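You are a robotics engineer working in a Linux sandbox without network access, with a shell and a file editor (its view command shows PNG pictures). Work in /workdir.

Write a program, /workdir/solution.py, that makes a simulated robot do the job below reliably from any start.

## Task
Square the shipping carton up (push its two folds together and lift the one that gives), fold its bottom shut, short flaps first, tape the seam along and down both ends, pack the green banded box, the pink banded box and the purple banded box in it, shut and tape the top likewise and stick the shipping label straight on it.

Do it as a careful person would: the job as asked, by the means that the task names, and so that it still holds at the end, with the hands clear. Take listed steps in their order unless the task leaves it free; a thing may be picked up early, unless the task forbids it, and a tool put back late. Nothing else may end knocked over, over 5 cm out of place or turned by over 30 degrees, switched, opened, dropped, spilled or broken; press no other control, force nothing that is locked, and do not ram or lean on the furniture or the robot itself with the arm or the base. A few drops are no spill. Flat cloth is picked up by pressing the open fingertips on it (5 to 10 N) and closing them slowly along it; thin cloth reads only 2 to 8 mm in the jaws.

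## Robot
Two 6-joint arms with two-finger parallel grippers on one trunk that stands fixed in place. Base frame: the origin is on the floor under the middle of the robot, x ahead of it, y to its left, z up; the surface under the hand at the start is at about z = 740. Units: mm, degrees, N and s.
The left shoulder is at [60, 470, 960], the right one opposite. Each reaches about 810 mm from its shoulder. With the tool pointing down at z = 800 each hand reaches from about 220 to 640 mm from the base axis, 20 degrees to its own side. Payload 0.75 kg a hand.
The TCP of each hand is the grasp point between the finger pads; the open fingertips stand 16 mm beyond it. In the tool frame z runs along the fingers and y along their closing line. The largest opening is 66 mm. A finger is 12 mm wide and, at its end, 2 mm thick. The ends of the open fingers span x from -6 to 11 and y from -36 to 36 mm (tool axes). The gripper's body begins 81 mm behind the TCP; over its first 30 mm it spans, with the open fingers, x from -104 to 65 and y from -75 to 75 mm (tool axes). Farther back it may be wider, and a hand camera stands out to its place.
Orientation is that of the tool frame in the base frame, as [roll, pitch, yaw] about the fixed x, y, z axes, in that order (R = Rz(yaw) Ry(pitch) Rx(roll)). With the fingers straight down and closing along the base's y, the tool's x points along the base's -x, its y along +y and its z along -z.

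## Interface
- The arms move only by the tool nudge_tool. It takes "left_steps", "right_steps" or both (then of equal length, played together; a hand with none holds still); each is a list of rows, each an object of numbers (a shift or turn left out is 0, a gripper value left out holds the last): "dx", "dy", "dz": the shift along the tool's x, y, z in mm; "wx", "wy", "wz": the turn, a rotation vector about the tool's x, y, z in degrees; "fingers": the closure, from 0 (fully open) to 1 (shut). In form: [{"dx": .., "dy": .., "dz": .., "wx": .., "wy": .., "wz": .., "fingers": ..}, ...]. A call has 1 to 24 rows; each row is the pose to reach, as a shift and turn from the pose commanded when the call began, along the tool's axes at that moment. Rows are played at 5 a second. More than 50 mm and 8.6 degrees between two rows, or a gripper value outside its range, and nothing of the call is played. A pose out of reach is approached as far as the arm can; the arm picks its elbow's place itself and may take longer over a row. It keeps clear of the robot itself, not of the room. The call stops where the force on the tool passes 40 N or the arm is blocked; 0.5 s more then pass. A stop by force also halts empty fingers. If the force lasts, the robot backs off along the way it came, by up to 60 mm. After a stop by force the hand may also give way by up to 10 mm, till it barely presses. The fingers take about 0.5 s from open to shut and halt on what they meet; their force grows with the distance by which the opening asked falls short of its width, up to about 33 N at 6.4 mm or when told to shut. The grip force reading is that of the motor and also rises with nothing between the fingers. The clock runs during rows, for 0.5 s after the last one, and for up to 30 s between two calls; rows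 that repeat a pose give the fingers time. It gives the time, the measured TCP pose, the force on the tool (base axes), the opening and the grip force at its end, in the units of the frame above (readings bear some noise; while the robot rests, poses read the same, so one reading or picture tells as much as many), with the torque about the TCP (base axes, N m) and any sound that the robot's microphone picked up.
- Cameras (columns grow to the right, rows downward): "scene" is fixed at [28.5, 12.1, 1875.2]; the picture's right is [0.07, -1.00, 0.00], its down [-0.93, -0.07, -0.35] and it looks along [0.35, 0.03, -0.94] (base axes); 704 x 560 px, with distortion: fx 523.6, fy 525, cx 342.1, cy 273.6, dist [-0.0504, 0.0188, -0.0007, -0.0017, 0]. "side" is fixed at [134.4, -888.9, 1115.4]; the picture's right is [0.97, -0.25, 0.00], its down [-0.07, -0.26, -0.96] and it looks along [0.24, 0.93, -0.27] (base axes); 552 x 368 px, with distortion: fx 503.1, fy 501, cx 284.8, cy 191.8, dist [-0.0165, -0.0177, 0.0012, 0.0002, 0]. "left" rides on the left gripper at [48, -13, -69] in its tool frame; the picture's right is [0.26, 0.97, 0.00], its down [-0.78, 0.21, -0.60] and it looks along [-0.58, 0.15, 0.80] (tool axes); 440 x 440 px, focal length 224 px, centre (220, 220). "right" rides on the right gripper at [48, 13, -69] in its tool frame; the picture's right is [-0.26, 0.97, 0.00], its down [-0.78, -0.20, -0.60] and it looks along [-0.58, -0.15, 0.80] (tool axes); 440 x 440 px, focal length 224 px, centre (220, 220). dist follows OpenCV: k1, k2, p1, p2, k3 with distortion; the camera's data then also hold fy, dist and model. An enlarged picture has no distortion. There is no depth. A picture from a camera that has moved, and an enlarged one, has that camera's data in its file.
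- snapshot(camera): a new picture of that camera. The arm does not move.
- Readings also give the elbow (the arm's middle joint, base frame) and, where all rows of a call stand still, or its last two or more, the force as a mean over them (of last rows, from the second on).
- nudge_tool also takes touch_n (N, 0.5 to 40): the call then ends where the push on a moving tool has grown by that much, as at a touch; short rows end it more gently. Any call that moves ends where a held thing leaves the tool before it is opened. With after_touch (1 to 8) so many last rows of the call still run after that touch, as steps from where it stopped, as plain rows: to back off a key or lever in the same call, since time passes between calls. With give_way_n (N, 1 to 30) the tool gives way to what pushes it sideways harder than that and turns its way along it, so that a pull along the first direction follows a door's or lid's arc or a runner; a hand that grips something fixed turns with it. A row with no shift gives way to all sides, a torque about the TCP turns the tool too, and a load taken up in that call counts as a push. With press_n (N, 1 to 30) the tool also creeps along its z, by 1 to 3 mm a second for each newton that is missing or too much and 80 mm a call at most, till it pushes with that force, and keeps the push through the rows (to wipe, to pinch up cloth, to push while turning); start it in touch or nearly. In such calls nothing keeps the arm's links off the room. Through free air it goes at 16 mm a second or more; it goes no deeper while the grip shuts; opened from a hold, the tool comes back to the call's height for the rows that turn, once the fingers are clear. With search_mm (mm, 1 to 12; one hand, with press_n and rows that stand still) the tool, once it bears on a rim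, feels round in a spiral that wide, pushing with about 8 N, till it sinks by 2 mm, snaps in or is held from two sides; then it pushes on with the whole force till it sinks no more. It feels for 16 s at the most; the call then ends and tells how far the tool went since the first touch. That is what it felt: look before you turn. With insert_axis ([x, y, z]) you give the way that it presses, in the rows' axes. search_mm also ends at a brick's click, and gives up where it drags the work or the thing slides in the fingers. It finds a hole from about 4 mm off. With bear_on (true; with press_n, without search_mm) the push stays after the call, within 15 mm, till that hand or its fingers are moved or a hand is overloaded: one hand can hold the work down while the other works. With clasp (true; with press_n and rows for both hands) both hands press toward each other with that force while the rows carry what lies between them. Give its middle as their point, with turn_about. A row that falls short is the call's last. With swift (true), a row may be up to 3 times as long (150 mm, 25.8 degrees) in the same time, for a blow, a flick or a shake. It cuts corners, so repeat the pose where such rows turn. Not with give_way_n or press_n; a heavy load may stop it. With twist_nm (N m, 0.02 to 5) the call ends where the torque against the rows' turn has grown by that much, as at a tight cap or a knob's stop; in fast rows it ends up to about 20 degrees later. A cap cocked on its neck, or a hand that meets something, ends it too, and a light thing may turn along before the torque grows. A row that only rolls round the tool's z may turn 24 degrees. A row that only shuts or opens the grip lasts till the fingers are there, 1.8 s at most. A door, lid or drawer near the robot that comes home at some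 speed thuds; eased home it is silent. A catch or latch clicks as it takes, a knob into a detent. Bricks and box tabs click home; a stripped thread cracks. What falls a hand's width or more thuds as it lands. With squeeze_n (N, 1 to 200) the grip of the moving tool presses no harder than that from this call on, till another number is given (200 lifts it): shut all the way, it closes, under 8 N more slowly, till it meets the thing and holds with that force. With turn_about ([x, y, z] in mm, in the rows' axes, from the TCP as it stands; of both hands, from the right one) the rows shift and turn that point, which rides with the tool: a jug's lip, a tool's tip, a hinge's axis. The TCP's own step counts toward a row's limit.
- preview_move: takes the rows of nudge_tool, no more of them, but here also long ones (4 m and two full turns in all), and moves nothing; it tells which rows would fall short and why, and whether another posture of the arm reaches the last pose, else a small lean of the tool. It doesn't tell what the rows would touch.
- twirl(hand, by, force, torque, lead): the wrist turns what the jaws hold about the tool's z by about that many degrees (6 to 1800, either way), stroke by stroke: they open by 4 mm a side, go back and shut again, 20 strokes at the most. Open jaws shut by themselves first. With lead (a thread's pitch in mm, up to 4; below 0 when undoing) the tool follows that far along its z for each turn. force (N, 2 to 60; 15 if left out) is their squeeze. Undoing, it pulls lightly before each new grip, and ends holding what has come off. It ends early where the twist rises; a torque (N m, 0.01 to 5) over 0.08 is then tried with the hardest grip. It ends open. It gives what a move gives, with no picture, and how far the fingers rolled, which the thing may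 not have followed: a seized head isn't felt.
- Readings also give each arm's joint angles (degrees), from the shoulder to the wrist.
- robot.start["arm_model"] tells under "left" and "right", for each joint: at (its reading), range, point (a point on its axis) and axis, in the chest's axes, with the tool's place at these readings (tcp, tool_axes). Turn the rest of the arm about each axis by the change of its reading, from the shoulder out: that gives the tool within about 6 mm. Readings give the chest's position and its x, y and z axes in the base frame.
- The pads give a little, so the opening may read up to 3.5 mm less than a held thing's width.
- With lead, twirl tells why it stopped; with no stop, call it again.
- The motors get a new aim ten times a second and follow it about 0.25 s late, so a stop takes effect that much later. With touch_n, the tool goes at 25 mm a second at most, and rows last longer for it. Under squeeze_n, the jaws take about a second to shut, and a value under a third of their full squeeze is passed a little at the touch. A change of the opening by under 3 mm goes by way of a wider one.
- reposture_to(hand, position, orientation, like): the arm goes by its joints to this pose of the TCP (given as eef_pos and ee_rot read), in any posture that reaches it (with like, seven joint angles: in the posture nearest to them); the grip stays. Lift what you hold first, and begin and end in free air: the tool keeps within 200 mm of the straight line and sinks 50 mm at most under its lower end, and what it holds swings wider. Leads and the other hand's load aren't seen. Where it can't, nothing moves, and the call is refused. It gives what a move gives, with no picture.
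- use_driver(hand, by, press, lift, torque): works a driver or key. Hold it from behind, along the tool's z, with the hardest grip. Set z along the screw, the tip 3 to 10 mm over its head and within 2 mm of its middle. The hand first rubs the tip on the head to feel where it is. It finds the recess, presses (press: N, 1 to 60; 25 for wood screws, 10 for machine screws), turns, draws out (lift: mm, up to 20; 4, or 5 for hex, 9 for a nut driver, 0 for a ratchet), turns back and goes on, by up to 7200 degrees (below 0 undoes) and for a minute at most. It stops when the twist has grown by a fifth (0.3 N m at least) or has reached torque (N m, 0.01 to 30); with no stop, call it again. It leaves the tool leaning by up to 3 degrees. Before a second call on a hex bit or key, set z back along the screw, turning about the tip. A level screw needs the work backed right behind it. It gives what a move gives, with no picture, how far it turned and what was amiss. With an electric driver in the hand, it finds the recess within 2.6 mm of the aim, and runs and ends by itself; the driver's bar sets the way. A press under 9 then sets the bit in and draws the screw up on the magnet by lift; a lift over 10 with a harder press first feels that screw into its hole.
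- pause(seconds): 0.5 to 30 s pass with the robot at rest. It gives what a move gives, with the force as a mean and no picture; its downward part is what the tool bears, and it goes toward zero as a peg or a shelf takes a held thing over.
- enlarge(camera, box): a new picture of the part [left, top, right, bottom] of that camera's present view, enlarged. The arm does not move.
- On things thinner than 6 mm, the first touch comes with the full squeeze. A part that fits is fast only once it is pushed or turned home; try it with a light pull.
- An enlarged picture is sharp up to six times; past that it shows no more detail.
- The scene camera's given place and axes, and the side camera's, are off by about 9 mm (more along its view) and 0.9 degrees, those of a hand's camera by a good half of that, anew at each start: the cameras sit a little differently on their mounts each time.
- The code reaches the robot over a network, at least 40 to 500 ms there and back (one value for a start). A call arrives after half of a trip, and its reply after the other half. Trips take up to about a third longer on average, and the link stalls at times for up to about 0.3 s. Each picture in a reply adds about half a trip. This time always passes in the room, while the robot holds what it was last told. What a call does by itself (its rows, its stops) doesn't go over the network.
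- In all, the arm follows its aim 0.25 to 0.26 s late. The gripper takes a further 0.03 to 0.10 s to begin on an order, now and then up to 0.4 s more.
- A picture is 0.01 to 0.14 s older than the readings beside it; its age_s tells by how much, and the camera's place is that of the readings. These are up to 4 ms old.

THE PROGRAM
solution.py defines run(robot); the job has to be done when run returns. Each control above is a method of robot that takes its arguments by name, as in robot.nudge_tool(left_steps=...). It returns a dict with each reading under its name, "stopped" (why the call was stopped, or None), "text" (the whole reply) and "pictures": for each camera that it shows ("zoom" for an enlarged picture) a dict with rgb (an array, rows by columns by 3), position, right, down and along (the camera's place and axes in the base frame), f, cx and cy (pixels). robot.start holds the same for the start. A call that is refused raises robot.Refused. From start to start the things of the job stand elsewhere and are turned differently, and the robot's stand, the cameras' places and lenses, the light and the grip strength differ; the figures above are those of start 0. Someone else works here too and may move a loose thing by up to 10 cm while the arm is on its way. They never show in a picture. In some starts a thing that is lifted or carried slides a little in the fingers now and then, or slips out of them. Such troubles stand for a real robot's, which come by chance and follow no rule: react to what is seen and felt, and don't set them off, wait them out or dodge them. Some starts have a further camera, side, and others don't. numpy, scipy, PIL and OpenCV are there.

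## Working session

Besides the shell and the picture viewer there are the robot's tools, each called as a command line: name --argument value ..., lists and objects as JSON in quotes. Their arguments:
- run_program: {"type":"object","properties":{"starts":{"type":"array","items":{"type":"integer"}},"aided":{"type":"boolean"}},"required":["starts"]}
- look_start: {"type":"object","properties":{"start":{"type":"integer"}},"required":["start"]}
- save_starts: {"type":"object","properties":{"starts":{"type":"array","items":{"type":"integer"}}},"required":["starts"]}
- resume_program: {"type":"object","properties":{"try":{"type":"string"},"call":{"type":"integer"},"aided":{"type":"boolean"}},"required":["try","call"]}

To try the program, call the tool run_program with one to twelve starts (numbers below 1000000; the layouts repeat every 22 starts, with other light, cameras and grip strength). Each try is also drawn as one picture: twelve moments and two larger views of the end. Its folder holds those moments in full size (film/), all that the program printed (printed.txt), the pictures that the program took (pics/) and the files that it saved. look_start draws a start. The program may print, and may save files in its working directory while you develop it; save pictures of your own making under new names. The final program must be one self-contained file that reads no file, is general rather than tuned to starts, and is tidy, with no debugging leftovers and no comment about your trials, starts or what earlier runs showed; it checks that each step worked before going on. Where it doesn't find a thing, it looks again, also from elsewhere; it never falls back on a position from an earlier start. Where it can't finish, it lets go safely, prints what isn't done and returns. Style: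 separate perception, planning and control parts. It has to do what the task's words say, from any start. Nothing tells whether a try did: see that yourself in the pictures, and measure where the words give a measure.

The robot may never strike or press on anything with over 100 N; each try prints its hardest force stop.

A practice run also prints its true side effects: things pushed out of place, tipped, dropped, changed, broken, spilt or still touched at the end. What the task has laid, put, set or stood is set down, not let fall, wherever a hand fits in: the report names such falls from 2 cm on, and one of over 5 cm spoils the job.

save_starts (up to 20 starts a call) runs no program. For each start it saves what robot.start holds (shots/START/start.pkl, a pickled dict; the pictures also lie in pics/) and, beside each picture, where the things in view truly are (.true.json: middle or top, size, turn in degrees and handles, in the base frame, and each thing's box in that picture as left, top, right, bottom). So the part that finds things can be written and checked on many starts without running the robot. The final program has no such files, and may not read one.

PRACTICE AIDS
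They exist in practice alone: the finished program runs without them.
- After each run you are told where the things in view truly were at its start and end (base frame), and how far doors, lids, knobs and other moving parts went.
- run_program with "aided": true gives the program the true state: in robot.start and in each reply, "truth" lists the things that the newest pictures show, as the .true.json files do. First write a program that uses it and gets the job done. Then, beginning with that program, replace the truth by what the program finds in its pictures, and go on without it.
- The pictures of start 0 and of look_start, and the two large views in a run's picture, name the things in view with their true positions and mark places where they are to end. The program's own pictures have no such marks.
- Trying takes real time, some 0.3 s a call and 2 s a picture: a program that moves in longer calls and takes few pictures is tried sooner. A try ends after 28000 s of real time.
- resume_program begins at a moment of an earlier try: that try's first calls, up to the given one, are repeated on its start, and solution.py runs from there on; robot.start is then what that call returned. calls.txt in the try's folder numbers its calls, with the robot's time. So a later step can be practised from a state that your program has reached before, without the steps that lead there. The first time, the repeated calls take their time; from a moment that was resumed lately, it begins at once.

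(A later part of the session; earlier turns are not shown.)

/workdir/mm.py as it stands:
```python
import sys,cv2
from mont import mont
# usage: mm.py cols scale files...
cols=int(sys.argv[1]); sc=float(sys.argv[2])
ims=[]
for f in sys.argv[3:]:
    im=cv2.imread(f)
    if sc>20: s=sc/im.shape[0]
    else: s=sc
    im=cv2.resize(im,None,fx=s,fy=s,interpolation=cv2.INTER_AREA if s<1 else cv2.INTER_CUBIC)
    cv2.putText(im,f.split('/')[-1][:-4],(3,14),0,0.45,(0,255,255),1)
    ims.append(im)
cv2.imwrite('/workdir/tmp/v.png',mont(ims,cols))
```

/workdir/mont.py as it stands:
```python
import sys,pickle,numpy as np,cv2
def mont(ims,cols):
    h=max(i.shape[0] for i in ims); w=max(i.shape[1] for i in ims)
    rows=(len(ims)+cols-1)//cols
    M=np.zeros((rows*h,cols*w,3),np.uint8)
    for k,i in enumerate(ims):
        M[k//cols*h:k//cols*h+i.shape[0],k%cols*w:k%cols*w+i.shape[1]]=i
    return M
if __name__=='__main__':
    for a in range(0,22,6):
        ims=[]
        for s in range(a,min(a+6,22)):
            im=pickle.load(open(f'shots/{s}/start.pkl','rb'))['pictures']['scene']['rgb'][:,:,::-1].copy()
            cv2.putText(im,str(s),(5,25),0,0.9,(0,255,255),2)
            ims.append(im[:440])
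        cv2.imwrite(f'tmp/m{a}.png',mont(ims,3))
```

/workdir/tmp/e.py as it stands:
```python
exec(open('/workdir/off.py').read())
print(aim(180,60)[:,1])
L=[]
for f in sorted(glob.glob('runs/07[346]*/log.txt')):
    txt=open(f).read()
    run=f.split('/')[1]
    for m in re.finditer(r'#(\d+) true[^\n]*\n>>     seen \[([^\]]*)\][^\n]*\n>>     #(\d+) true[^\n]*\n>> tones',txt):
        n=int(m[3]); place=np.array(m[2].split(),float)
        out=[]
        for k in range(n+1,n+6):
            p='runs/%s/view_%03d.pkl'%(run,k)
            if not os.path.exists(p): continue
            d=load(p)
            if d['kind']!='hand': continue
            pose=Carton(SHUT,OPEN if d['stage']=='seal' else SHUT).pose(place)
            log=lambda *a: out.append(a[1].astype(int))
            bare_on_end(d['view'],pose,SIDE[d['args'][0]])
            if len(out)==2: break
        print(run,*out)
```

View /workdir/tmp/v.png

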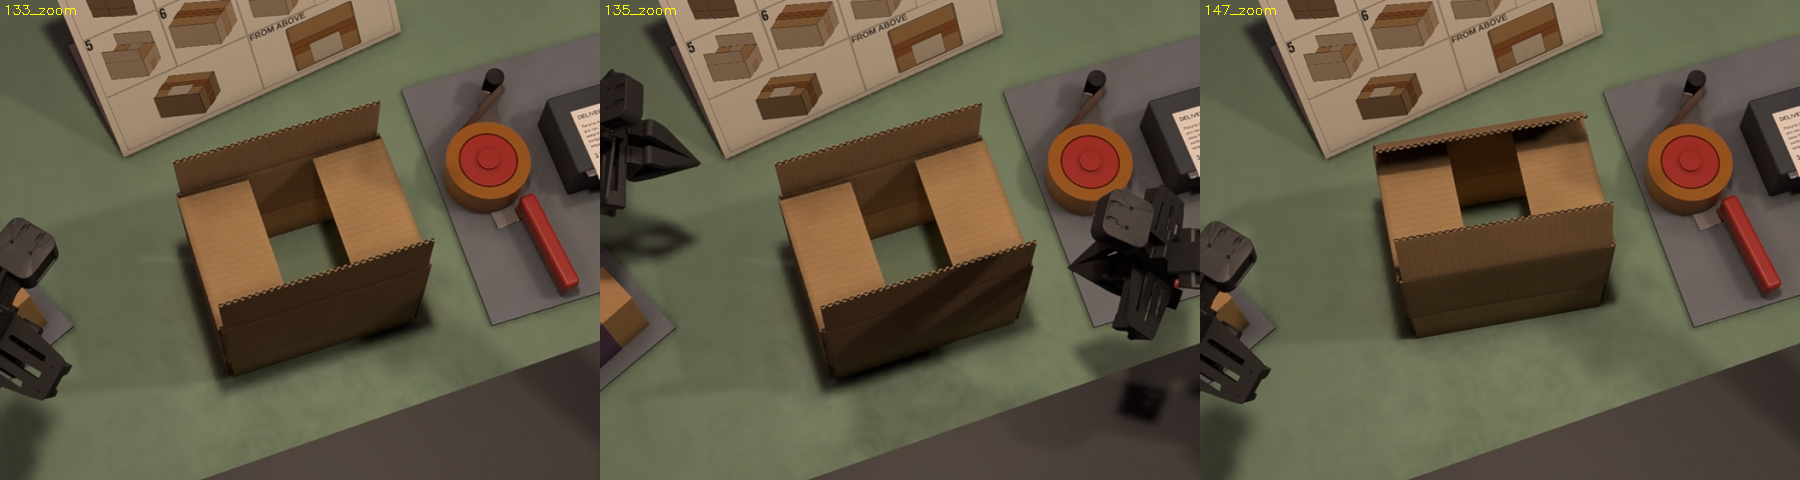

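```bash
cd /workdir && grep -n "class Carton" -B22 -A85 solution.py; grep -n "def find_carton" -A48 solution.py; grep -n "def close_on" -A30 solution.py
```

```text
212-    """Walls and flaps about the carton's middle, x along the long walls and z through the open ends.
213-
214-    `shear` is the angle between the walls; `upper` and `lower` tell how far the (short, long) flaps are folded in.
215-    """
216-    side = vec(-cos(shear), sin(shear), 0) * HALF_WIDTH
217-    corners = [X * HALF_LENGTH - side, X * HALF_LENGTH + side, side - X * HALF_LENGTH, -side - X * HALF_LENGTH]
218-    solids = []
219-    for k in range(4):
220-        a, b = corners[k], corners[(k + 1) % 4]
221-        half, hinge = np.linalg.norm(b - a) / 2, (SHORT_HINGE, LONG_HINGE)[k % 2]
222-        wall = level(*(a + b) / 2, heading(b - a) - 90)
223-        solids.append(wall @ block((0, CARD), (-half - CARD / 2, half + CARD / 2), (-hinge, hinge)))
224-        for end, folds in ((1, upper), (-1, lower)):
225-            flap = wall @ Pose((CARD / 2, 0, end * hinge), rot_y(-end * folds[k % 2]))
226-            solids.append(flap @ block((-CARD / 2, CARD / 2), (1.5 - half, half - 1.5), (0, end * FLAP)))
227-    return solids
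228-
229-
230-def placed(pose, solids):
231-    return [pose @ solid for solid in solids]
232-
233-
234:class Carton:
235-    """A state of the carton: the folds of its upper and lower flaps, and how far its top is rolled from the robot.
236-
237-    Its place on the table is given by four numbers: x, y, azimuth and shear.
238-    """
239-
240-    def __init__(self, upper, lower, roll=0.0):
241-        self.upper, self.lower, self.roll = upper, lower, roll
242-
243-    def solids(self, shear):
244-        return np.array(carton_solids(shear, self.upper, self.lower)) @ rot_x(self.roll).T
245-
246-    def pose(self, place):
247-        """The level frame at the carton's middle."""
248-        return level(place[0], place[1], TABLE - self.solids(place[3])[..., 2].min(), place[2])
249-
250-    def model(self, place):
251-        return self.pose(place) @ self.solids(place[3])
252-
253-
254-SLEEVE = Carton(OPEN, OPEN, 90)         # as it is delivered
255-GUN_SOLIDS = [np.vstack([block((-152, -30), (-30.5, -10.5), (16, 42)), block((-156, -27), (-26.5, -14.5), (12, 46))]),
256-              drum(ROLL, 54, (6, ROLL[2]))]
257-BOX_TOP = [block((-half, half), (-BOX[1] / 2, BOX[1] / 2), (BOX[2],)) for half in (BOX[0] / 2, BAND)]
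258-LABEL_FACE = [block((-LABEL[0] / 2, LABEL[0] / 2), (-LABEL[1] / 2, LABEL[1] / 2), (0,))]
259-
260-
261-def hand_solids(width):
262-    """The fingers, the gripper's body and its cameras in the tool frame."""
263-    fingers = [np.vstack([block((-3, 12), (s * (width / 2 - 1), s * (width / 2 + 4)), (TIP + 1,)),
264-                          block((-30, 30), (s * (width / 2 - 1), s * (width / 2 + 42)), (-59, -70))]) for s in (1, -1)]
265-    return fingers + [block((-35, 35), (-76, 76), (-81, -125)), block((35, 65), (-26, 26), (-60, -100)),
266-                      block((-104, -35), (-22, 22), (-96, -140))]
267-
268-
269-class Obstacle:
270-    """A level block, for keeping clear of it."""
271-
272-    def __init__(self, pose, xs, ys, top):
273-        self.pose, self.low, self.high = pose, vec(xs[0], ys[0], -np.inf), vec(xs[1], ys[1], top - pose.p[2])
274-
275-    def distance(self, points):
276-        local = (points - self.pose.p) @ self.pose.R
277-        beyond = np.maximum(self.low - local, local - self.high)
278-        return (np.linalg.norm(np.maximum(beyond, 0), axis=-1) + np.minimum(beyond.max(axis=-1), 0)).min(axis=-1)
279-
280-
281-ROBOT_PLATE = Obstacle(Pose(), (-500, 190), (-700, 700), 833)
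282-
283-
284-def obstacles(things):
285-    """What stands round the carton's working space, from the (x, y, azimuth) of the boxes, the gun and the label."""
286-    frames = {name: level(x, y, 0, azimuth) for name, (x, y, azimuth) in things.items()}
287-    gun, label, boxes = frames.pop("gun"), frames.pop("label"), frames.values()
288-    return ([Obstacle(box, (-73, 73), (-28, 28), BOARDS + BOX[2]) for box in boxes]
289-            + [Obstacle(box, (-95, 95), (-50, 50), BOARDS) for box in boxes]
290-            + [Obstacle(gun @ level(*ROLL, turn), (-54, 54), (-22, 22), 804) for turn in (0, 45, 90, 135)]
291-            + [Obstacle(gun, (-156, -27), (-32, -9), 792), Obstacle(label, (-160, 190), (-75, 209), BOARDS),
292-               ROBOT_PLATE])
293-
294-
295-def beside_gun(label, carton):
296-    """What stands tall beside the gun: the feeder, the label's free end, the carton and the robot's plate.
297-
298-    The last two are taken smaller than they are, as the hand passes close by them anyway.
299-    """
300-    feeder = level(label[0], label[1], 0, label[2])
301-    return [Obstacle(feeder, (-25, 84), (-60, 60), FEEDER_TOP), Obstacle(feeder, (-57, 0), (-38, 38), FEEDER_TOP),
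302-            Obstacle(level(carton[0], carton[1], 0, carton[2]), (-105, 105), (-67, 67), 1000),
303-            Obstacle(Pose(), (-500, 184), (-700, 700), 827)]
304-
305-
306-# ---------------------------------------------------------------------------
307-# Perception: fitting the outlines of the things to pictures
308-# ---------------------------------------------------------------------------
309-def camera_pose(picture):
310-    axes = np.c_[picture["right"], picture["down"], picture["along"]]
311-    return Pose(picture["position"], Rotation.from_matrix(axes).as_matrix())
312-
313-
314-def nudged(pose, change):
315-    """A pose shifted and turned in its own axes by six small numbers."""
316-    return pose @ Pose(change[:3], from_rotvec(change[3:6]))
317-
318-
319-class View:
1591:    def find_carton(self):
1592-        """Measure the carton's place, near where it was left or farther off, else from a hand; gives its frame."""
1593-        def sightings():
1594-            yield self.sight_carton(21, 8)
1595-            yield self.sight_carton(126, 32)
1596-            for hand, arm in self.motion.arms.items():
1597-                if not arm.load and arm.goal.gap(REST[hand])[0] < 10:
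1598-                    yield self.sight_carton(126, 32, self.eyes.hand(hand))
1599-        for seen in sightings():
1600-            if seen.sure(0.3):
1601-                self.place = seen.numbers
1602-                return self.carton.pose(self.place)
1603-        raise Trouble("the carton is not to be seen as it should be")
1604-
1605-    def check_carton(self):
1606-        """With the hands near it, make sure that the carton has not moved, unless they hide it; gives its frame."""
1607-        seen = confirm_carton(self.eyes.scene(self.carton.pose(self.place).p, 281), self.carton, self.place)
1608-        if seen.in_sight > 0.3:
1609-            if seen.fitting < 0.45 or apart(seen.numbers, self.place) > 18:
1610-                raise Trouble("the carton has moved")
1611-            if seen.sure(0.5, 0.7):
1612-                self.place = seen.numbers
1613-        return self.carton.pose(self.place)
1614-
1615-    def close_on(self, approach):
1616-        """Take both hands along approach(frame of the carton), a list of pairs; gives the frame."""
1617-        self.motion.travel(**named(approach(self.carton.pose(self.place))[0]))
1618-        pose = self.check_carton()
1619-        self.motion.together(approach(pose)[1:])
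1620-        self.motion.settle(HANDS, 2)
1621-        return pose
1622-
1623-    # -- Moving the carton
1624-    def bring(self, target, within=22, leeway=6):
1625-        """Find the carton and, if it is not there, take it to an (x, y, azimuth); each new try allows it more leeway."""
1626-        floppy = self.carton is not SLEEVE and self.carton.upper == self.carton.lower == OPEN
1627-        move = self.drag if self.carton is SLEEVE else self.shift_sleeve if floppy else self.carry
1628-
1629-        def there(tolerance):
1630-            self.find_carton()
1631-            return max(apart(self.place, target), floppy * 4 * abs(self.place[3] - 90)) < tolerance
1632-        for tried in range(3):
1633-            if there(within + leeway * tried / 3):
1634-                return
1635-            move(target)
1636-        if not there(within + leeway):
1637-            raise Trouble("the carton cannot be brought into place")
1638-
1639-    def drag(self, target):
1615:    def close_on(self, approach):
1616-        """Take both hands along approach(frame of the carton), a list of pairs; gives the frame."""
1617-        self.motion.travel(**named(approach(self.carton.pose(self.place))[0]))
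1618-        pose = self.check_carton()
1619-        self.motion.together(approach(pose)[1:])
1620-        self.motion.settle(HANDS, 2)
1621-        return pose
1622-
1623-    # -- Moving the carton
1624-    def bring(self, target, within=22, leeway=6):
1625-        """Find the carton and, if it is not there, take it to an (x, y, azimuth); each new try allows it more leeway."""
1626-        floppy = self.carton is not SLEEVE and self.carton.upper == self.carton.lower == OPEN
1627-        move = self.drag if self.carton is SLEEVE else self.shift_sleeve if floppy else self.carry
1628-
1629-        def there(tolerance):
1630-            self.find_carton()
1631-            return max(apart(self.place, target), floppy * 4 * abs(self.place[3] - 90)) < tolerance
1632-        for tried in range(3):
1633-            if there(within + leeway * tried / 3):
1634-                return
1635-            move(target)
1636-        if not there(within + leeway):
1637-            raise Trouble("the carton cannot be brought into place")
1638-
1639-    def drag(self, target):
1640-        """Slide the flat carton. The touch on it shows the fingertips' true height, which pictures tell least well."""
1641-        motion = self.motion
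1642-        self.close_on(lambda _: [on_flat(self.place, lift=130), on_flat(self.place, lift=12)])
1643-        motion.bear(2, left=on_flat(self.place, 11)[0])                     # it rocks if its right part is pressed first
1644-        for hand, shift in motion.bear(left=on_flat(self.place, 11)[0], right=on_flat(self.place, 7)[1]).items():
1645-            arm = motion.arms[hand]
```

```bash
cd /workdir && sed -n 130,150p runs/087_start241/calls.txt | cut -c1-260; grep -n "def on_long_flaps" -B32 -A14 solution.py; grep -n "def run" -B45 -A30 solution.py | tail -100; ls; cat final.sh mk.sh
```

```text
130 357.4 s nudge_tool
131 357.9 s enlarge
132 363.7 s nudge_tool
133 364.1 s snapshot
134 366.8 s nudge_tool
135 367.3 s snapshot
136 368.9 s nudge_tool
137 370.2 s nudge_tool
138 372.2 s nudge_tool
139 374.1 s nudge_tool
140 379.3 s nudge_tool
141 382.4 s nudge_tool
142 382.9 s enlarge
143 387.1 s nudge_tool
144 390.5 s nudge_tool
145 390.9 s enlarge
146 392.5 s nudge_tool
147 393.8 s nudge_tool
148 395.2 s nudge_tool
149 398.5 s nudge_tool
150 400.4 s nudge_tool
927-                          self.fingers, -s * force * pose.R[:, 0]) for s in SIDE.values())
928-
929-    def path(self, start, end, force):
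930-        poses = [start.toward(end, (angle / self.stages[-1][0]) ** 2) for angle, _, _ in self.stages]
931-        return [self.hands(pose, k, force, lift=self.stages[k][1] - pose.p[2]) for k, pose in enumerate(poses)]
932-
933-
934-# The open sleeve shears at a touch, so the fingers that stand it up are spread across it as well as along it
935-STAND_UP = Turn(45, (20, 25), 0.1, ((0, 840, 45), (15, 876, 40), (30, 904, 25), (60, 928, -8), (90, 903, -30)))
936-TURN_OVER = Turn(180, (0, -12), 0.45, ((0, 914, -43), (-10, 935, -40), (-45, 935, -25), (-90, 935, 0), (-135, 935, 25),
937-                                       (-150, 935, 31), (-170, 870, 38), (-180, 826, 43)))
938-
939-
940-# -- Folding
941-def on_short_flaps(pose, angle, force=0.0, gap=0.0, reach=None):
942-    """Both hands from the robot's side on the short flaps; they follow them well into the empty carton."""
943-    reach = reach or np.interp(angle, (30, 60, 135), (60, 50, 32))
944-    R, spread = aim(-90, np.interp(angle, (30, 100), (65, 80))), np.interp(angle, (95, 135), (8, 0))
945-    return tuple(touch(pose, *flap_spot(s * X, angle, reach, -s * 8, gap), rot_y(s * spread) @ R, force)
946-                 for s in SIDE.values())
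947-
948-
949-def on_far_flap(pose, angle, force=0.0, gap=0.0):
950-    return touch(pose, *flap_spot(-Y, angle, 64, 42, gap), aim(165, 35), force)
951-
952-
953-def on_near_flap(pose, angle, force=0.0, gap=0.0):
954-    """On the empty carton it is right opposite the other hand, as the carton would spin between them otherwise."""
955-    side, R = (35, aim(-50, 62)) if pose.p[2] < TABLE + FLAP else (-42, aim(-35, 45))
956-    return touch(pose, *flap_spot(Y, angle, 64, side, gap), R, force)
957-
958-
959:def on_long_flaps(pose, angle, force=0.0, gap=0.0):
960-    return on_far_flap(pose, angle, force, gap), on_near_flap(pose, angle, force, gap)
961-
962-
963-def on_left_flap(pose, angle, force=0.0, gap=0.0, roll=0.0, width=66.0, side_force=0.0):
964-    """One finger of the open left hand on the short flap; rolled, the other finger draws the near long flap in."""
965-    reach = np.interp(angle, (30, 90), (46, 36))
966-    stop = touch(pose, *flap_spot(X, angle, reach, 42, gap), aim(180, 30, -roll), force, width)
967-    return Stop(stop.pose, stop.fingers, stop.push - pose.R @ Y * side_force, stop.at)
968-
969-
970-def on_right_flap(pose, angle, force=0.0, gap=0.0):
971-    return touch(pose, *flap_spot(-X, angle, 46, 25, gap), aim(0, 30), force)
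972-
973-
2197-        frame = self.right.pose @ pinching(Pose(), PINCH, 0, 0, 0).pose.inverse()
2198-        seen = locate_held_label(self.eyes.scene(frame.p, 130), frame)
2199-        if seen.sure(0.4):
2200-            return seen.numbers[:3]
2201-        if seen.in_sight > 0.6:
2202-            self.holds_label = False
2203-            raise Trouble("the label is not in the fingers")
2204-        return np.zeros(3)
2205-
2206-    def stick_label(self):
2207-        """Lay the label's free end down first, dab it, let go and dab the rest."""
2208-        motion, slide = self.motion, np.zeros(3)
2209-
2210-        def dab(x):
2211-            motion.move(left=dabbing(spot, x, 12), step=10, free=False)
2212-            motion.bear(left=dabbing(spot, x, 0, 6))
2213-
2214-        def lift(x):
2215-            motion.move(left=[dabbing(spot, x, 0), dabbing(spot, x, 12)], step=8, free=False)
2216-        motion.move(right=tip_at((450, -250, 1000), aim(80, 55, 90)), turn=8)
2217-        for height in (110, 85):
2218-            spot = self.find_carton() @ LABEL_PLACE
2219-            motion.move(right=pinching(spot, -9, height, 32, 0, slide), turn=8)
2220-            slide = self.check_label()
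2221-        motion.move(right=pinching(spot, -9, 82, 32, 0, slide))
2222-        motion.settle(["right"])
2223-        laying = ((-8, 58, 32), (-19, 42, 30), (-31, 22, 27), (-36, 8, 25))
2224-        motion.move(right=[pinching(spot, *stop, 0, slide) for stop in laying], step=5, free=False)
2225-        motion.travel(left=dabbing(spot, 44, 50))
2226-        dab(44)
2227-        lift(44)
2228-        dab(11)
2229-        del self.things["label"]
2230-        motion.move(right=[pinching(spot, -36, 12, 25, 8, slide), pinching(spot, -36, 16, 25, 16, slide)],
2231-                    step=3, free=False)
2232-        motion.move(right=pinching(spot, -89, 16, 25, 16, slide), step=4, free=False)
2233-        motion.move(right=pinching(spot, -89, 30, 35, 16, slide).shifted(vec(0, -90, 70)))
2234-        lift(11)
2235-        for x in (-16, -44):
2236-            dab(x)
2237-            lift(x)
2238-        motion.move(left=dabbing(spot, -44, 70))
2239-        self.rest()
2240-
2241-
2242:def run(robot):
2243-    job = Job(robot)
2244-    steps = job.steps()
2245-    for index, (words, step) in enumerate(steps):
2246-        setback = job.persist(step)
2247-        if setback:
2248-            print("Stopped while %s: %s." % (words, setback))
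2249-            print("Not done: %s." % "; ".join(words for words, _ in steps[index:]))
2250-            return
2251-    print("The carton is packed, taped and labelled.")
dry.py
exp
final.sh
kin.py
lg.sh
lint.py
mk.sh
mm.py
mont.py
off.py
old
pics
pv.sh
runs
shots
sm.sh
solution.py
src
start0
sub.py
tmp
tr.py
#!/bin/bash
cd /workdir; cat src/[a-y]_*.py | grep -v "^ *log(" > solution.py; python3 lint.py solution.py
python3 - <<'P'
import ast,re,collections
src=open('solution.py').read(); T=ast.parse(src)
words=collections.Counter(re.findall(r'\w+',src))
for n in ast.walk(T):
    if isinstance(n,(ast.FunctionDef,ast.ClassDef)) and words[n.name]<2 and not n.name.startswith('__'): print('unused def',n.name)
    if isinstance(n,ast.FunctionDef):
        st={x.id for x in ast.walk(n) if isinstance(x,ast.Name) and isinstance(x.ctx,ast.Store)}|{a.arg for a in n.args.args}
        ld={x.id for x in ast.walk(n) if isinstance(x,ast.Name) and isinstance(x.ctx,ast.Load)}
        for v in st-ld-{'_','self'}: print('unused',v,'in',n.name)
    if isinstance(n,ast.Attribute) and isinstance(n.ctx,ast.Store) and words[n.attr]<2: print('unused attr',n.attr)
for n in T.body:
    if isinstance(n,ast.Assign):
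        for x in ast.walk(n.targets[0]):
            if isinstance(x,ast.Name) and words[x.id]<2: print('unused const',x.id)
print(len(src.split('\n')),'lines; longest',max(map(len,src.split('\n'))), 'over 125:',sum(len(l)>125 for l in src.split('\n')))
print(re.findall(r'.*(?:truth|open\(|pickle|log\(\'|debug).*',src))
P
#!/bin/bash
# mk.sh "exp files" ["stages"] [run-dir-glob stage]... : several checkpoints may be embedded
cd /workdir; cat src/[a-y]_*.py exp/dbg.py $(for e in $1; do echo exp/$e.py; done) > solution.py
[ -n "$2" ] && echo "STAGES='$2'" >> solution.py
echo "RESUME=[]" >> solution.py; shift; shift
while [ -n "$1" ]; do for f in $(ls runs/$1*/ck_$2.txt); do echo "RESUME+=['$(cut -d' ' -f2 $f)']" >> solution.py; echo resume $(dirname $f) call $(cut -d' ' -f1 $f); done; shift; shift; done
python3 lint.py solution.py
```

```bash
cd /workdir; grep -n "^SPRUNG\|^OPEN\|SHORTS_IN" solution.py | head; grep -n "def sight_carton" -A16 solution.py; grep -n "^def locate_carton" -A50 solution.py; grep -n "^class Fit" -A40 solution.py; grep -n "def persist" -B2 -A50 solution.py; for s in 239 240 241 242; do echo $s; ls runs/087_start$s/pics | grep png | awk -F_ '$1>120 && $1<190' | tr '\n' ' '; echo; done
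```

```text
184:OPEN, SHORTS_IN, SPRUNG, SHUT = (0, 0), (90, 0), (90, 53), (90, 90)     # folds of an end's short and long flaps
1804:        self.carton, self.place[3] = Carton(SHORTS_IN, self.carton.lower), 90
1586:    def sight_carton(self, shift, turn, view=None):
1587-        view = view or self.eyes.scene(self.carton.pose(self.place).p, 260 + shift)
1588-        seen = locate_carton(view, self.carton, self.place, shift, turn)
1589-        return seen
1590-
1591-    def find_carton(self):
1592-        """Measure the carton's place, near where it was left or farther off, else from a hand; gives its frame."""
1593-        def sightings():
1594-            yield self.sight_carton(21, 8)
1595-            yield self.sight_carton(126, 32)
1596-            for hand, arm in self.motion.arms.items():
1597-                if not arm.load and arm.goal.gap(REST[hand])[0] < 10:
1598-                    yield self.sight_carton(126, 32, self.eyes.hand(hand))
1599-        for seen in sightings():
1600-            if seen.sure(0.3):
1601-                self.place = seen.numbers
1602-                return self.carton.pose(self.place)
494:def locate_carton(view, carton, guess, shift, turn):
495-    """Find the carton; while none of its flaps is folded its shear may be far from the guess too."""
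496-    shears = [guess[3]]
497-    if carton.upper == carton.lower == OPEN and guess[3] > 20:
498-        shears += [guess[3] + change for change in (-9, -18, 9, 18)]
499-    if carton is SLEEVE and shift > 50:
500-        shears += [FLAT_SHEAR, 20, 35, 50, 65]
501-    best = None
502-    for shear in shears:
503-        seen = locate(view, carton.model, (*guess[:3], shear), (20, 20, 8, 8), shift, turn)
504-        if best is None or seen.fitting > best.fitting:
505-            best = seen
506-        if best.fitting > 0.93:
507-            break
508-    return best
509-
510-
511-def standing_on(height, solids):
512-    """The model of a thing that stands level; its numbers are x, y, azimuth and, if given, how much higher it seems."""
513-    return lambda numbers: placed(level(numbers[0], numbers[1], height + sum(numbers[3:]), numbers[2]), solids)
514-
515-
516-gun_model, box_model = standing_on(BOARDS, GUN_SOLIDS), standing_on(BOARDS, BOX_TOP)
517-label_model = standing_on(FEEDER_TOP, LABEL_FACE)
518-
519-
520-def slid(grip, numbers):
521-    """A grip (the TCP in a thing's frame) after the thing has slid along x and z and turned between the pads."""
522-    return Pose(grip.p + numbers[:3], rot_x(numbers[4]) @ rot_y(numbers[3]) @ grip.R)
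523-
524-
525-def locate_held_box(view, tool, grip):
526-    """Measure how the box sits in the fingers; the numbers are those of `slid`."""
527-    def model(numbers):
528-        return placed(tool @ slid(grip, numbers).inverse(), BOX_TOP)
529-    fits = []
530-    for turn, drop, roll in block((0, 10, 22, 34, -10), (0, 8), (0, 6, -6)):        # it turns about the fingertips
531-        guess = (turn / 4, -roll / 4, drop - turn / 8, turn, roll)
532-        fits.append(refine(view, model, guess, (15, 8, 15, 25, 10), SHADOWLESS, (10, 7, 5, 3, 2)))
533-        if fits[-1].fitting > 0.94:
534-            break
535-    return max(fits, key=lambda seen: seen.fitting)
536-
537-
538-def locate_held_gun(view, frame):
539-    """Measure how the gun stands against this frame; the numbers are a shift and a rotation vector in it."""
540-    def model(numbers):
541-        return placed(nudged(frame, numbers), GUN_SOLIDS)
542-
543-    def fit(guess):
544-        warm = refine(view, model, guess, spread, WARM, (14, 7, 4))
1474-                ("sticking the label on", self.label)]
1475-
1476:    def persist(self, step, tries=5):
1477-        """Try a step till it works, letting go after each setback; gives the last setback if it never does."""
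1478-        for _ in range(tries):
1479-            try:
1480-                return step()
1481-            except (Trouble, self.motion.robot.Refused) as trouble:
1482-                setback = str(trouble)
1483-                print("Setback:", setback)
1484-            if not (self.let_go() or self.let_go()):
1485-                break
1486-        return setback
1487-
1488-    def let_go(self):
1489-        """Put back what is held and take the hands out of the way, as far as that can be done; tells if they are free."""
1490-        for move in (self.leave_seam, self.put_gun_back, self.put_box_back, self.back_off, self.rest):
1491-            for _ in range(2):
1492-                try:
1493-                    move()
1494-                    break
1495-                except (Trouble, self.motion.robot.Refused) as trouble:
1496-                    print("While letting go:", trouble)
1497-        return self.gun_grip is None and self.held_box is None
1498-
1499-    def back_off(self):
1500-        ways = {}
1501-        for hand, arm in self.motion.arms.items():
1502-            back = arm.pose.shifted(arm.pose.R @ Z * -25 * (arm.tip[2] > 840))
1503-            ways[hand] = [arm.pose, back, eased(hand, back.shifted(Z * np.clip(1070 - arm.tip[2], 0, 200)))]
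1504-        self.face, self.way_back = None, []
1505-        self.motion.move(**ways, step=15, free=False)
1506-
1507-    def rest(self):
1508-        self.motion.travel(**REST)
1509-
1510-    # -- Looking
1511-    def calibrate(self):
1512-        """Look at the flat carton from many sides to learn how the arms and cameras differ from their stated build."""
1513-        motion, eyes = self.motion, self.eyes
1514-        motion.travel(0, **REST)
1515-        seen = locate_flat(eyes.scene((400, 40, TABLE), 420), (410, 40, 90), 190, 60)
1516-        if not seen.sure(0.3):
1517-            motion.travel(**TUCKED)
1518-            seen = locate_flat(eyes.scene((400, 40, TABLE), 520), (410, 40, 90), 280, 88)
1519-            self.rest()
1520-        if not seen.sure(0.3):
1521-            raise Trouble("the flat carton is not to be seen")
1522-        middle, shots = vec(*seen.numbers[:2], TABLE + 30), []
1523-        for hand in HANDS:
1524-            for *angles, distance in CALIBRATION_VIEWS[hand]:
1525-                pose = looking_at(middle, aim(*angles), eyes.mounts[hand], distance)
1526-                if motion.arms[hand].margin(pose) > 5:
239
128_zoom.png 129_zoom.png 131_zoom.png 141_zoom.png 143_zoom.png 155_zoom.png 156_zoom.png 158_zoom.png 170_zoom.png 173_right.png 175_right.png 183_zoom.png 187_zoom.png 
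240
122_zoom.png 123_zoom.png 125_zoom.png 133_zoom.png 135_zoom.png 147_zoom.png 148_zoom.png 150_zoom.png 161_zoom.png 164_right.png 166_right.png 177_zoom.png 180_zoom.png 
241
122_zoom.png 123_zoom.png 125_zoom.png 133_zoom.png 135_zoom.png 147_zoom.png 148_zoom.png 150_zoom.png 164_zoom.png 166_right.png 168_right.png 176_zoom.png 179_zoom.png 
242
121_zoom.png 123_zoom.png 136_zoom.png 137_zoom.png 139_zoom.png 151_zoom.png 153_zoom.png 164_zoom.png 165_zoom.png 167_zoom.png 176_zoom.png 178_right.png 180_right.png 
```

```bash
cd /workdir && sed -n 319,492p solution.py; cat off.py | head -40; python3 mm.py 4 400 runs/087_start239/pics/155_zoom.png runs/087_start240/pics/147_zoom.png runs/087_start241/pics/147_zoom.png runs/087_start242/pics/164_zoom.png runs/087_start239/pics/170_zoom.png runs/087_start240/pics/161_zoom.png runs/087_start241/pics/164_zoom.png runs/087_start242/pics/176_zoom.png
```

```text
class View:
    """A picture without distortion, the pose of its camera, and which of its pixels show the robot."""

    def __init__(self, picture, camera):
        self.camera, self.focal, self.centre = camera, picture["f"], vec(picture["cx"], picture["cy"]) - 0.5
        self.logs = np.log(cv2.GaussianBlur(picture["rgb"].astype(np.float32), (0, 0), 0.8) + 10)
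        self.hidden = np.zeros(self.logs.shape[:2], np.uint8)

    def depth(self, points):
        return np.maximum((points - self.camera.p) @ self.camera.R[:, 2], 10.0)

    def project(self, points):
        across = (points - self.camera.p) @ self.camera.R[:, :2]
        return self.centre + self.focal * across / self.depth(points)[..., None]

    def cover(self, solids):
        """The pixels that these solids take up."""
        mask = np.zeros_like(self.hidden)
        for solid in solids:
            hull = cv2.convexHull(np.clip(self.project(solid) * 8, -1e5, 1e5).round().astype(np.int32))
            cv2.fillConvexPoly(mask, hull, 1, shift=3)
        return mask

    def hide(self, solids, margin):
        self.hidden |= cv2.dilate(self.cover(solids), np.ones((2 * margin + 1,) * 2, np.uint8))

    def tint(self, mix):
        """The picture as a mix of the logarithms of red, green and blue, or as all three; NaN where hidden."""
        return np.where(self.hidden[..., None], np.float32(np.nan), self.logs) @ np.float32(mix)


def contrast(inner, outer, colours):
    """The step down from a thing to its background in one tint, or the size of the step in all colours."""
    return np.linalg.norm(inner - outer, axis=-1) if colours else inner - outer


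def sample(image, pixels):
    """The values at these pixels (an array with two or three axes), NaN outside the image."""
    places = np.clip(pixels, -1e4, 1e4).astype(np.float32).reshape(len(pixels), -1, 2)
    values = cv2.remap(image, places, None, cv2.INTER_LINEAR, borderValue=(np.nan,) * 4)
    return values.reshape(pixels.shape[:-1] + image.shape[2:])


BLEED = 0.5                     # pixels by which a bright thing seems larger than it is
WARM, BLUE = (1, -0.5, -0.5), (0, 0, 1)      # tints in which a thing stands out from what is round it
ANY_COLOUR = np.eye(3)
SHADOWLESS = ANY_COLOUR - 0.2                # all colours, with brightness counting for less than hue


class Outline:
    """Points along the silhouette of some solids in a view, and the edges that the picture shows near them."""

    def __init__(self, view, solids, spacing=6.0):
        self.view = view
        corners, ends, shares, start = np.vstack(solids), [], [], 0
        pixels = view.project(corners)
        for solid in solids:
            hull = start + cv2.convexHull(np.float32(pixels[start:start + len(solid)]), returnPoints=False)[:, 0]
            start += len(solid)
            for a, b in zip(hull, np.roll(hull, -1)):
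                count = int(np.linalg.norm(corners[a] - corners[b]) / spacing + 0.3)
                ends += [(a, b)] * count
                shares += list((np.arange(count) + 0.5) / max(count, 1))
        self.ends, self.shares = np.array(ends), np.array(shares)[:, None]
        along = pixels[self.ends[:, 1]] - pixels[self.ends[:, 0]]
        self.normals = along[:, ::-1] * (1, -1) / (np.linalg.norm(along, axis=1, keepdims=True) + 1e-9)
        beside = view.project(self.points(corners))[:, None] + self.normals[:, None] * vec(2, 4)[:, None]
        if np.linalg.matrix_rank(corners - corners[0], 0.1) > 2:        # a flat pattern shows its inner edges too
            self.keep(~(sample(np.float32(view.cover(solids)), beside) > 0.1).any(axis=1))
        self.total = len(self.ends)
        self.found = None

    def keep(self, chosen):
        self.ends, self.shares, self.normals = self.ends[chosen], self.shares[chosen], self.normals[chosen]

    def points(self, corners):
        return corners[self.ends[:, 0]] * (1 - self.shares) + corners[self.ends[:, 1]] * self.shares

    def seek(self, corners, image, reach):
        """Look `reach` mm to both sides of each point for the step down from the thing to its background."""
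        points = self.points(corners)
        pixels, scale = self.view.project(points), self.view.focal / self.view.depth(points)
        offsets = np.linspace(-1, 1, 61) * np.maximum(reach * scale, 2.0)[:, None]
        half = np.maximum(1.3, offsets[:, 1:2] - offsets[:, :1])
        inner, outer = (sample(image, pixels[:, None] + self.normals[:, None] * (offsets + s)[..., None])
                        for s in (-half, half))
        steps = contrast(inner, outer, image.ndim == 3)
        visible = np.isfinite(steps[:, 30])
        steps = np.nan_to_num(steps) * (1 - 0.25 * (reach > 5) * abs(np.linspace(-1, 1, 61)))
        best, rows = steps.argmax(axis=1), np.arange(len(points))
        self.visible = visible.sum()
        good = (visible | (reach > 5)) & (steps[rows, best] > 0.1) & (best > 0) & (best < 60)
        self.found = (pixels + self.normals * (offsets[rows, best][:, None] - BLEED * (image.ndim == 2)))[good]
        self.scale = scale[good]
        self.keep(good)
        return self

    def misfit(self, corners):
        """How far (mm) the points lie outside the edges that were found."""
        return ((self.view.project(self.points(corners)) - self.found) * self.normals).sum(axis=1) / self.scale


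def robust_fit(misfit, guess, prior, spread, tolerance):
    """The numbers near `prior` that make most of the misfits smaller than the tolerance."""
    def cost(x):
        errors = misfit(x)
        return np.r_[errors / np.sqrt(1 + (errors / tolerance) ** 2) / 3.0, (x - prior) / spread]
    return least_squares(cost, guess, max_nfev=8).x


class Sighting:
    """A fitted thing: its numbers, the share of its outline that was in sight and the share of that which fits."""

    def __init__(self, numbers, in_sight, fitting):
        self.numbers, self.in_sight, self.fitting = numbers, in_sight, fitting

    def sure(self, in_sight=0.45, fitting=0.55):
        return self.in_sight >= in_sight and self.fitting >= fitting


def refine(view, model, guess, spread, tint=WARM, reaches=(14, 7, 4, 3)):
    """Fit model(numbers) -> solids to the view, from a guess that is about as close as the first reach."""
    image, numbers = view.tint(tint), np.array(guess, float)
    for reach in reaches:
        solids = model(numbers)
        outline = Outline(view, solids).seek(np.vstack(solids), image, reach)
        if len(outline.ends) < 8:
            return Sighting(numbers, 0.0, 0.0)
        numbers = robust_fit(lambda x: outline.misfit(np.vstack(model(x))), numbers, guess, spread, reach / 3)
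    close = np.abs(outline.misfit(np.vstack(model(numbers)))) < 2.0
    return Sighting(numbers, outline.visible / outline.total, close.sum() / outline.visible)


def search(view, model, guess, shift, turn, tint=WARM, step=7.0, turn_step=4.0):
    """The best of the model's places (its numbers begin with x, y and azimuth) on a grid round a guess."""
    image = cv2.GaussianBlur(view.tint(tint), (0, 0), 1.0)
    offsets = np.arange(-(shift // step), shift // step + 1) * step
    grid = block(offsets, offsets, (0,))
    best = (-np.inf, None)
    for angle in np.arange(-(turn // turn_step), turn // turn_step + 1) * turn_step:
        numbers = np.array(guess, float)
        numbers[2] += angle
        solids = model(numbers)
        outline = Outline(view, solids, 12.0)
        points = outline.points(np.vstack(solids))
        pixels = view.project(points + grid[:, None])
        across = outline.normals * (0.8 * step * view.focal / view.depth(points))[:, None]
        steps = contrast(sample(image, pixels - across), sample(image, pixels + across), image.ndim == 3)
        scores = np.nan_to_num(np.tanh(steps / 0.4), nan=0.2).mean(axis=1)
        if scores.max() > best[0]:
            numbers[:2] += grid[scores.argmax(), :2]
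            best = (scores.max(), numbers)
    return best[1]


def locate(view, model, guess, spread, shift, turn, tint=WARM):
    """Find a thing that lies within `shift` mm and `turn` degrees of a guess."""
    return refine(view, model, search(view, model, guess, shift, turn, tint), spread, tint)


def flat_carton(numbers):
    return SLEEVE.model((*numbers, FLAT_SHEAR))


def locate_flat(view, guess, shift, turn):
    """Find the flat carton with a camera that is not calibrated yet: a fourth number tells how much nearer it seems."""
    toward = unit(view.camera.p - vec(*guess[:2], TABLE))
    return locate(view, lambda x: flat_carton(x[:3]) + toward * x[3], (*guess[:3], 0), (30, 30, 5, 20), shift, turn)


def confirm_carton(view, carton, place):
    """Fit the carton, of which much may be hidden, near a place that was measured just before."""
    return locate(view, carton.model, place, (20, 20, 8, 0.3), 21, 4)

# offline access to the views saved by runs
import glob,os,sys
os.chdir('/workdir')
exec(''.join(open(f).read() for f in sorted(glob.glob('/workdir/src/[a-y]_*.py')))+open('/workdir/exp/dbg.py').read())
log=print
def load(f):
    d=pickle.load(open(f,'rb')); d['pic']['rgb']=cv2.imdecode(d['pic']['rgb'],1); v=View(d['pic'],Pose(*d['cam'])); v.hidden=cv2.imdecode(d['hidden'],0); d['view']=v; d['name']=f.split('/')[-2][:3]+'_'+f.split('/')[-2][9:]+'#'+f[-7:-4]; return d
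def views(pat,stage=None,kind=None):
    D=[load(f) for f in sorted(glob.glob('runs/%s/view_*.pkl'%pat))]
    return [d for d in D if (not stage or d['stage'] in stage.split()) and (not kind or d['kind']==kind)]
def draw(d,solids=None,h=360,text=''):
    v=d['view']; im=d['pic']['rgb'][...,::-1].copy(); im[v.hidden>0]=im[v.hidden>0]//2+np.uint8([60,0,0]); s=h/im.shape[0]; im=cv2.resize(im,None,fx=s,fy=s,interpolation=cv2.INTER_AREA if s<1 else cv2.INTER_CUBIC)
    if solids is not None:
        o=Outline(v,solids)
        for u in v.project(o.points(np.vstack(solids))): cv2.circle(im,tuple((((u+.5)*s-.5)*8).clip(-1e5,1e5).round().astype(int).tolist()),7,(0,255,255),-1,16,3)
    cv2.putText(im,d['name']+' '+text,(3,14),0,.45,(255,255,0)); return im
def show(ims,cols):
    from mont import mont
    cv2.imwrite('tmp/v.png',mont(ims,cols))
def shots_of(pat):
    D=views(pat,'calibrate'); sc=[d for d in D if d['kind']=='scene'][-1]; H=[d for d in D if d['kind']=='hand']
    return sc,H,[HandShot(d['args'][0],d['view'],d['arms'][d['args'][0]][0],Pose(*d['mounts'][d['args'][0]])) for d in H]
```

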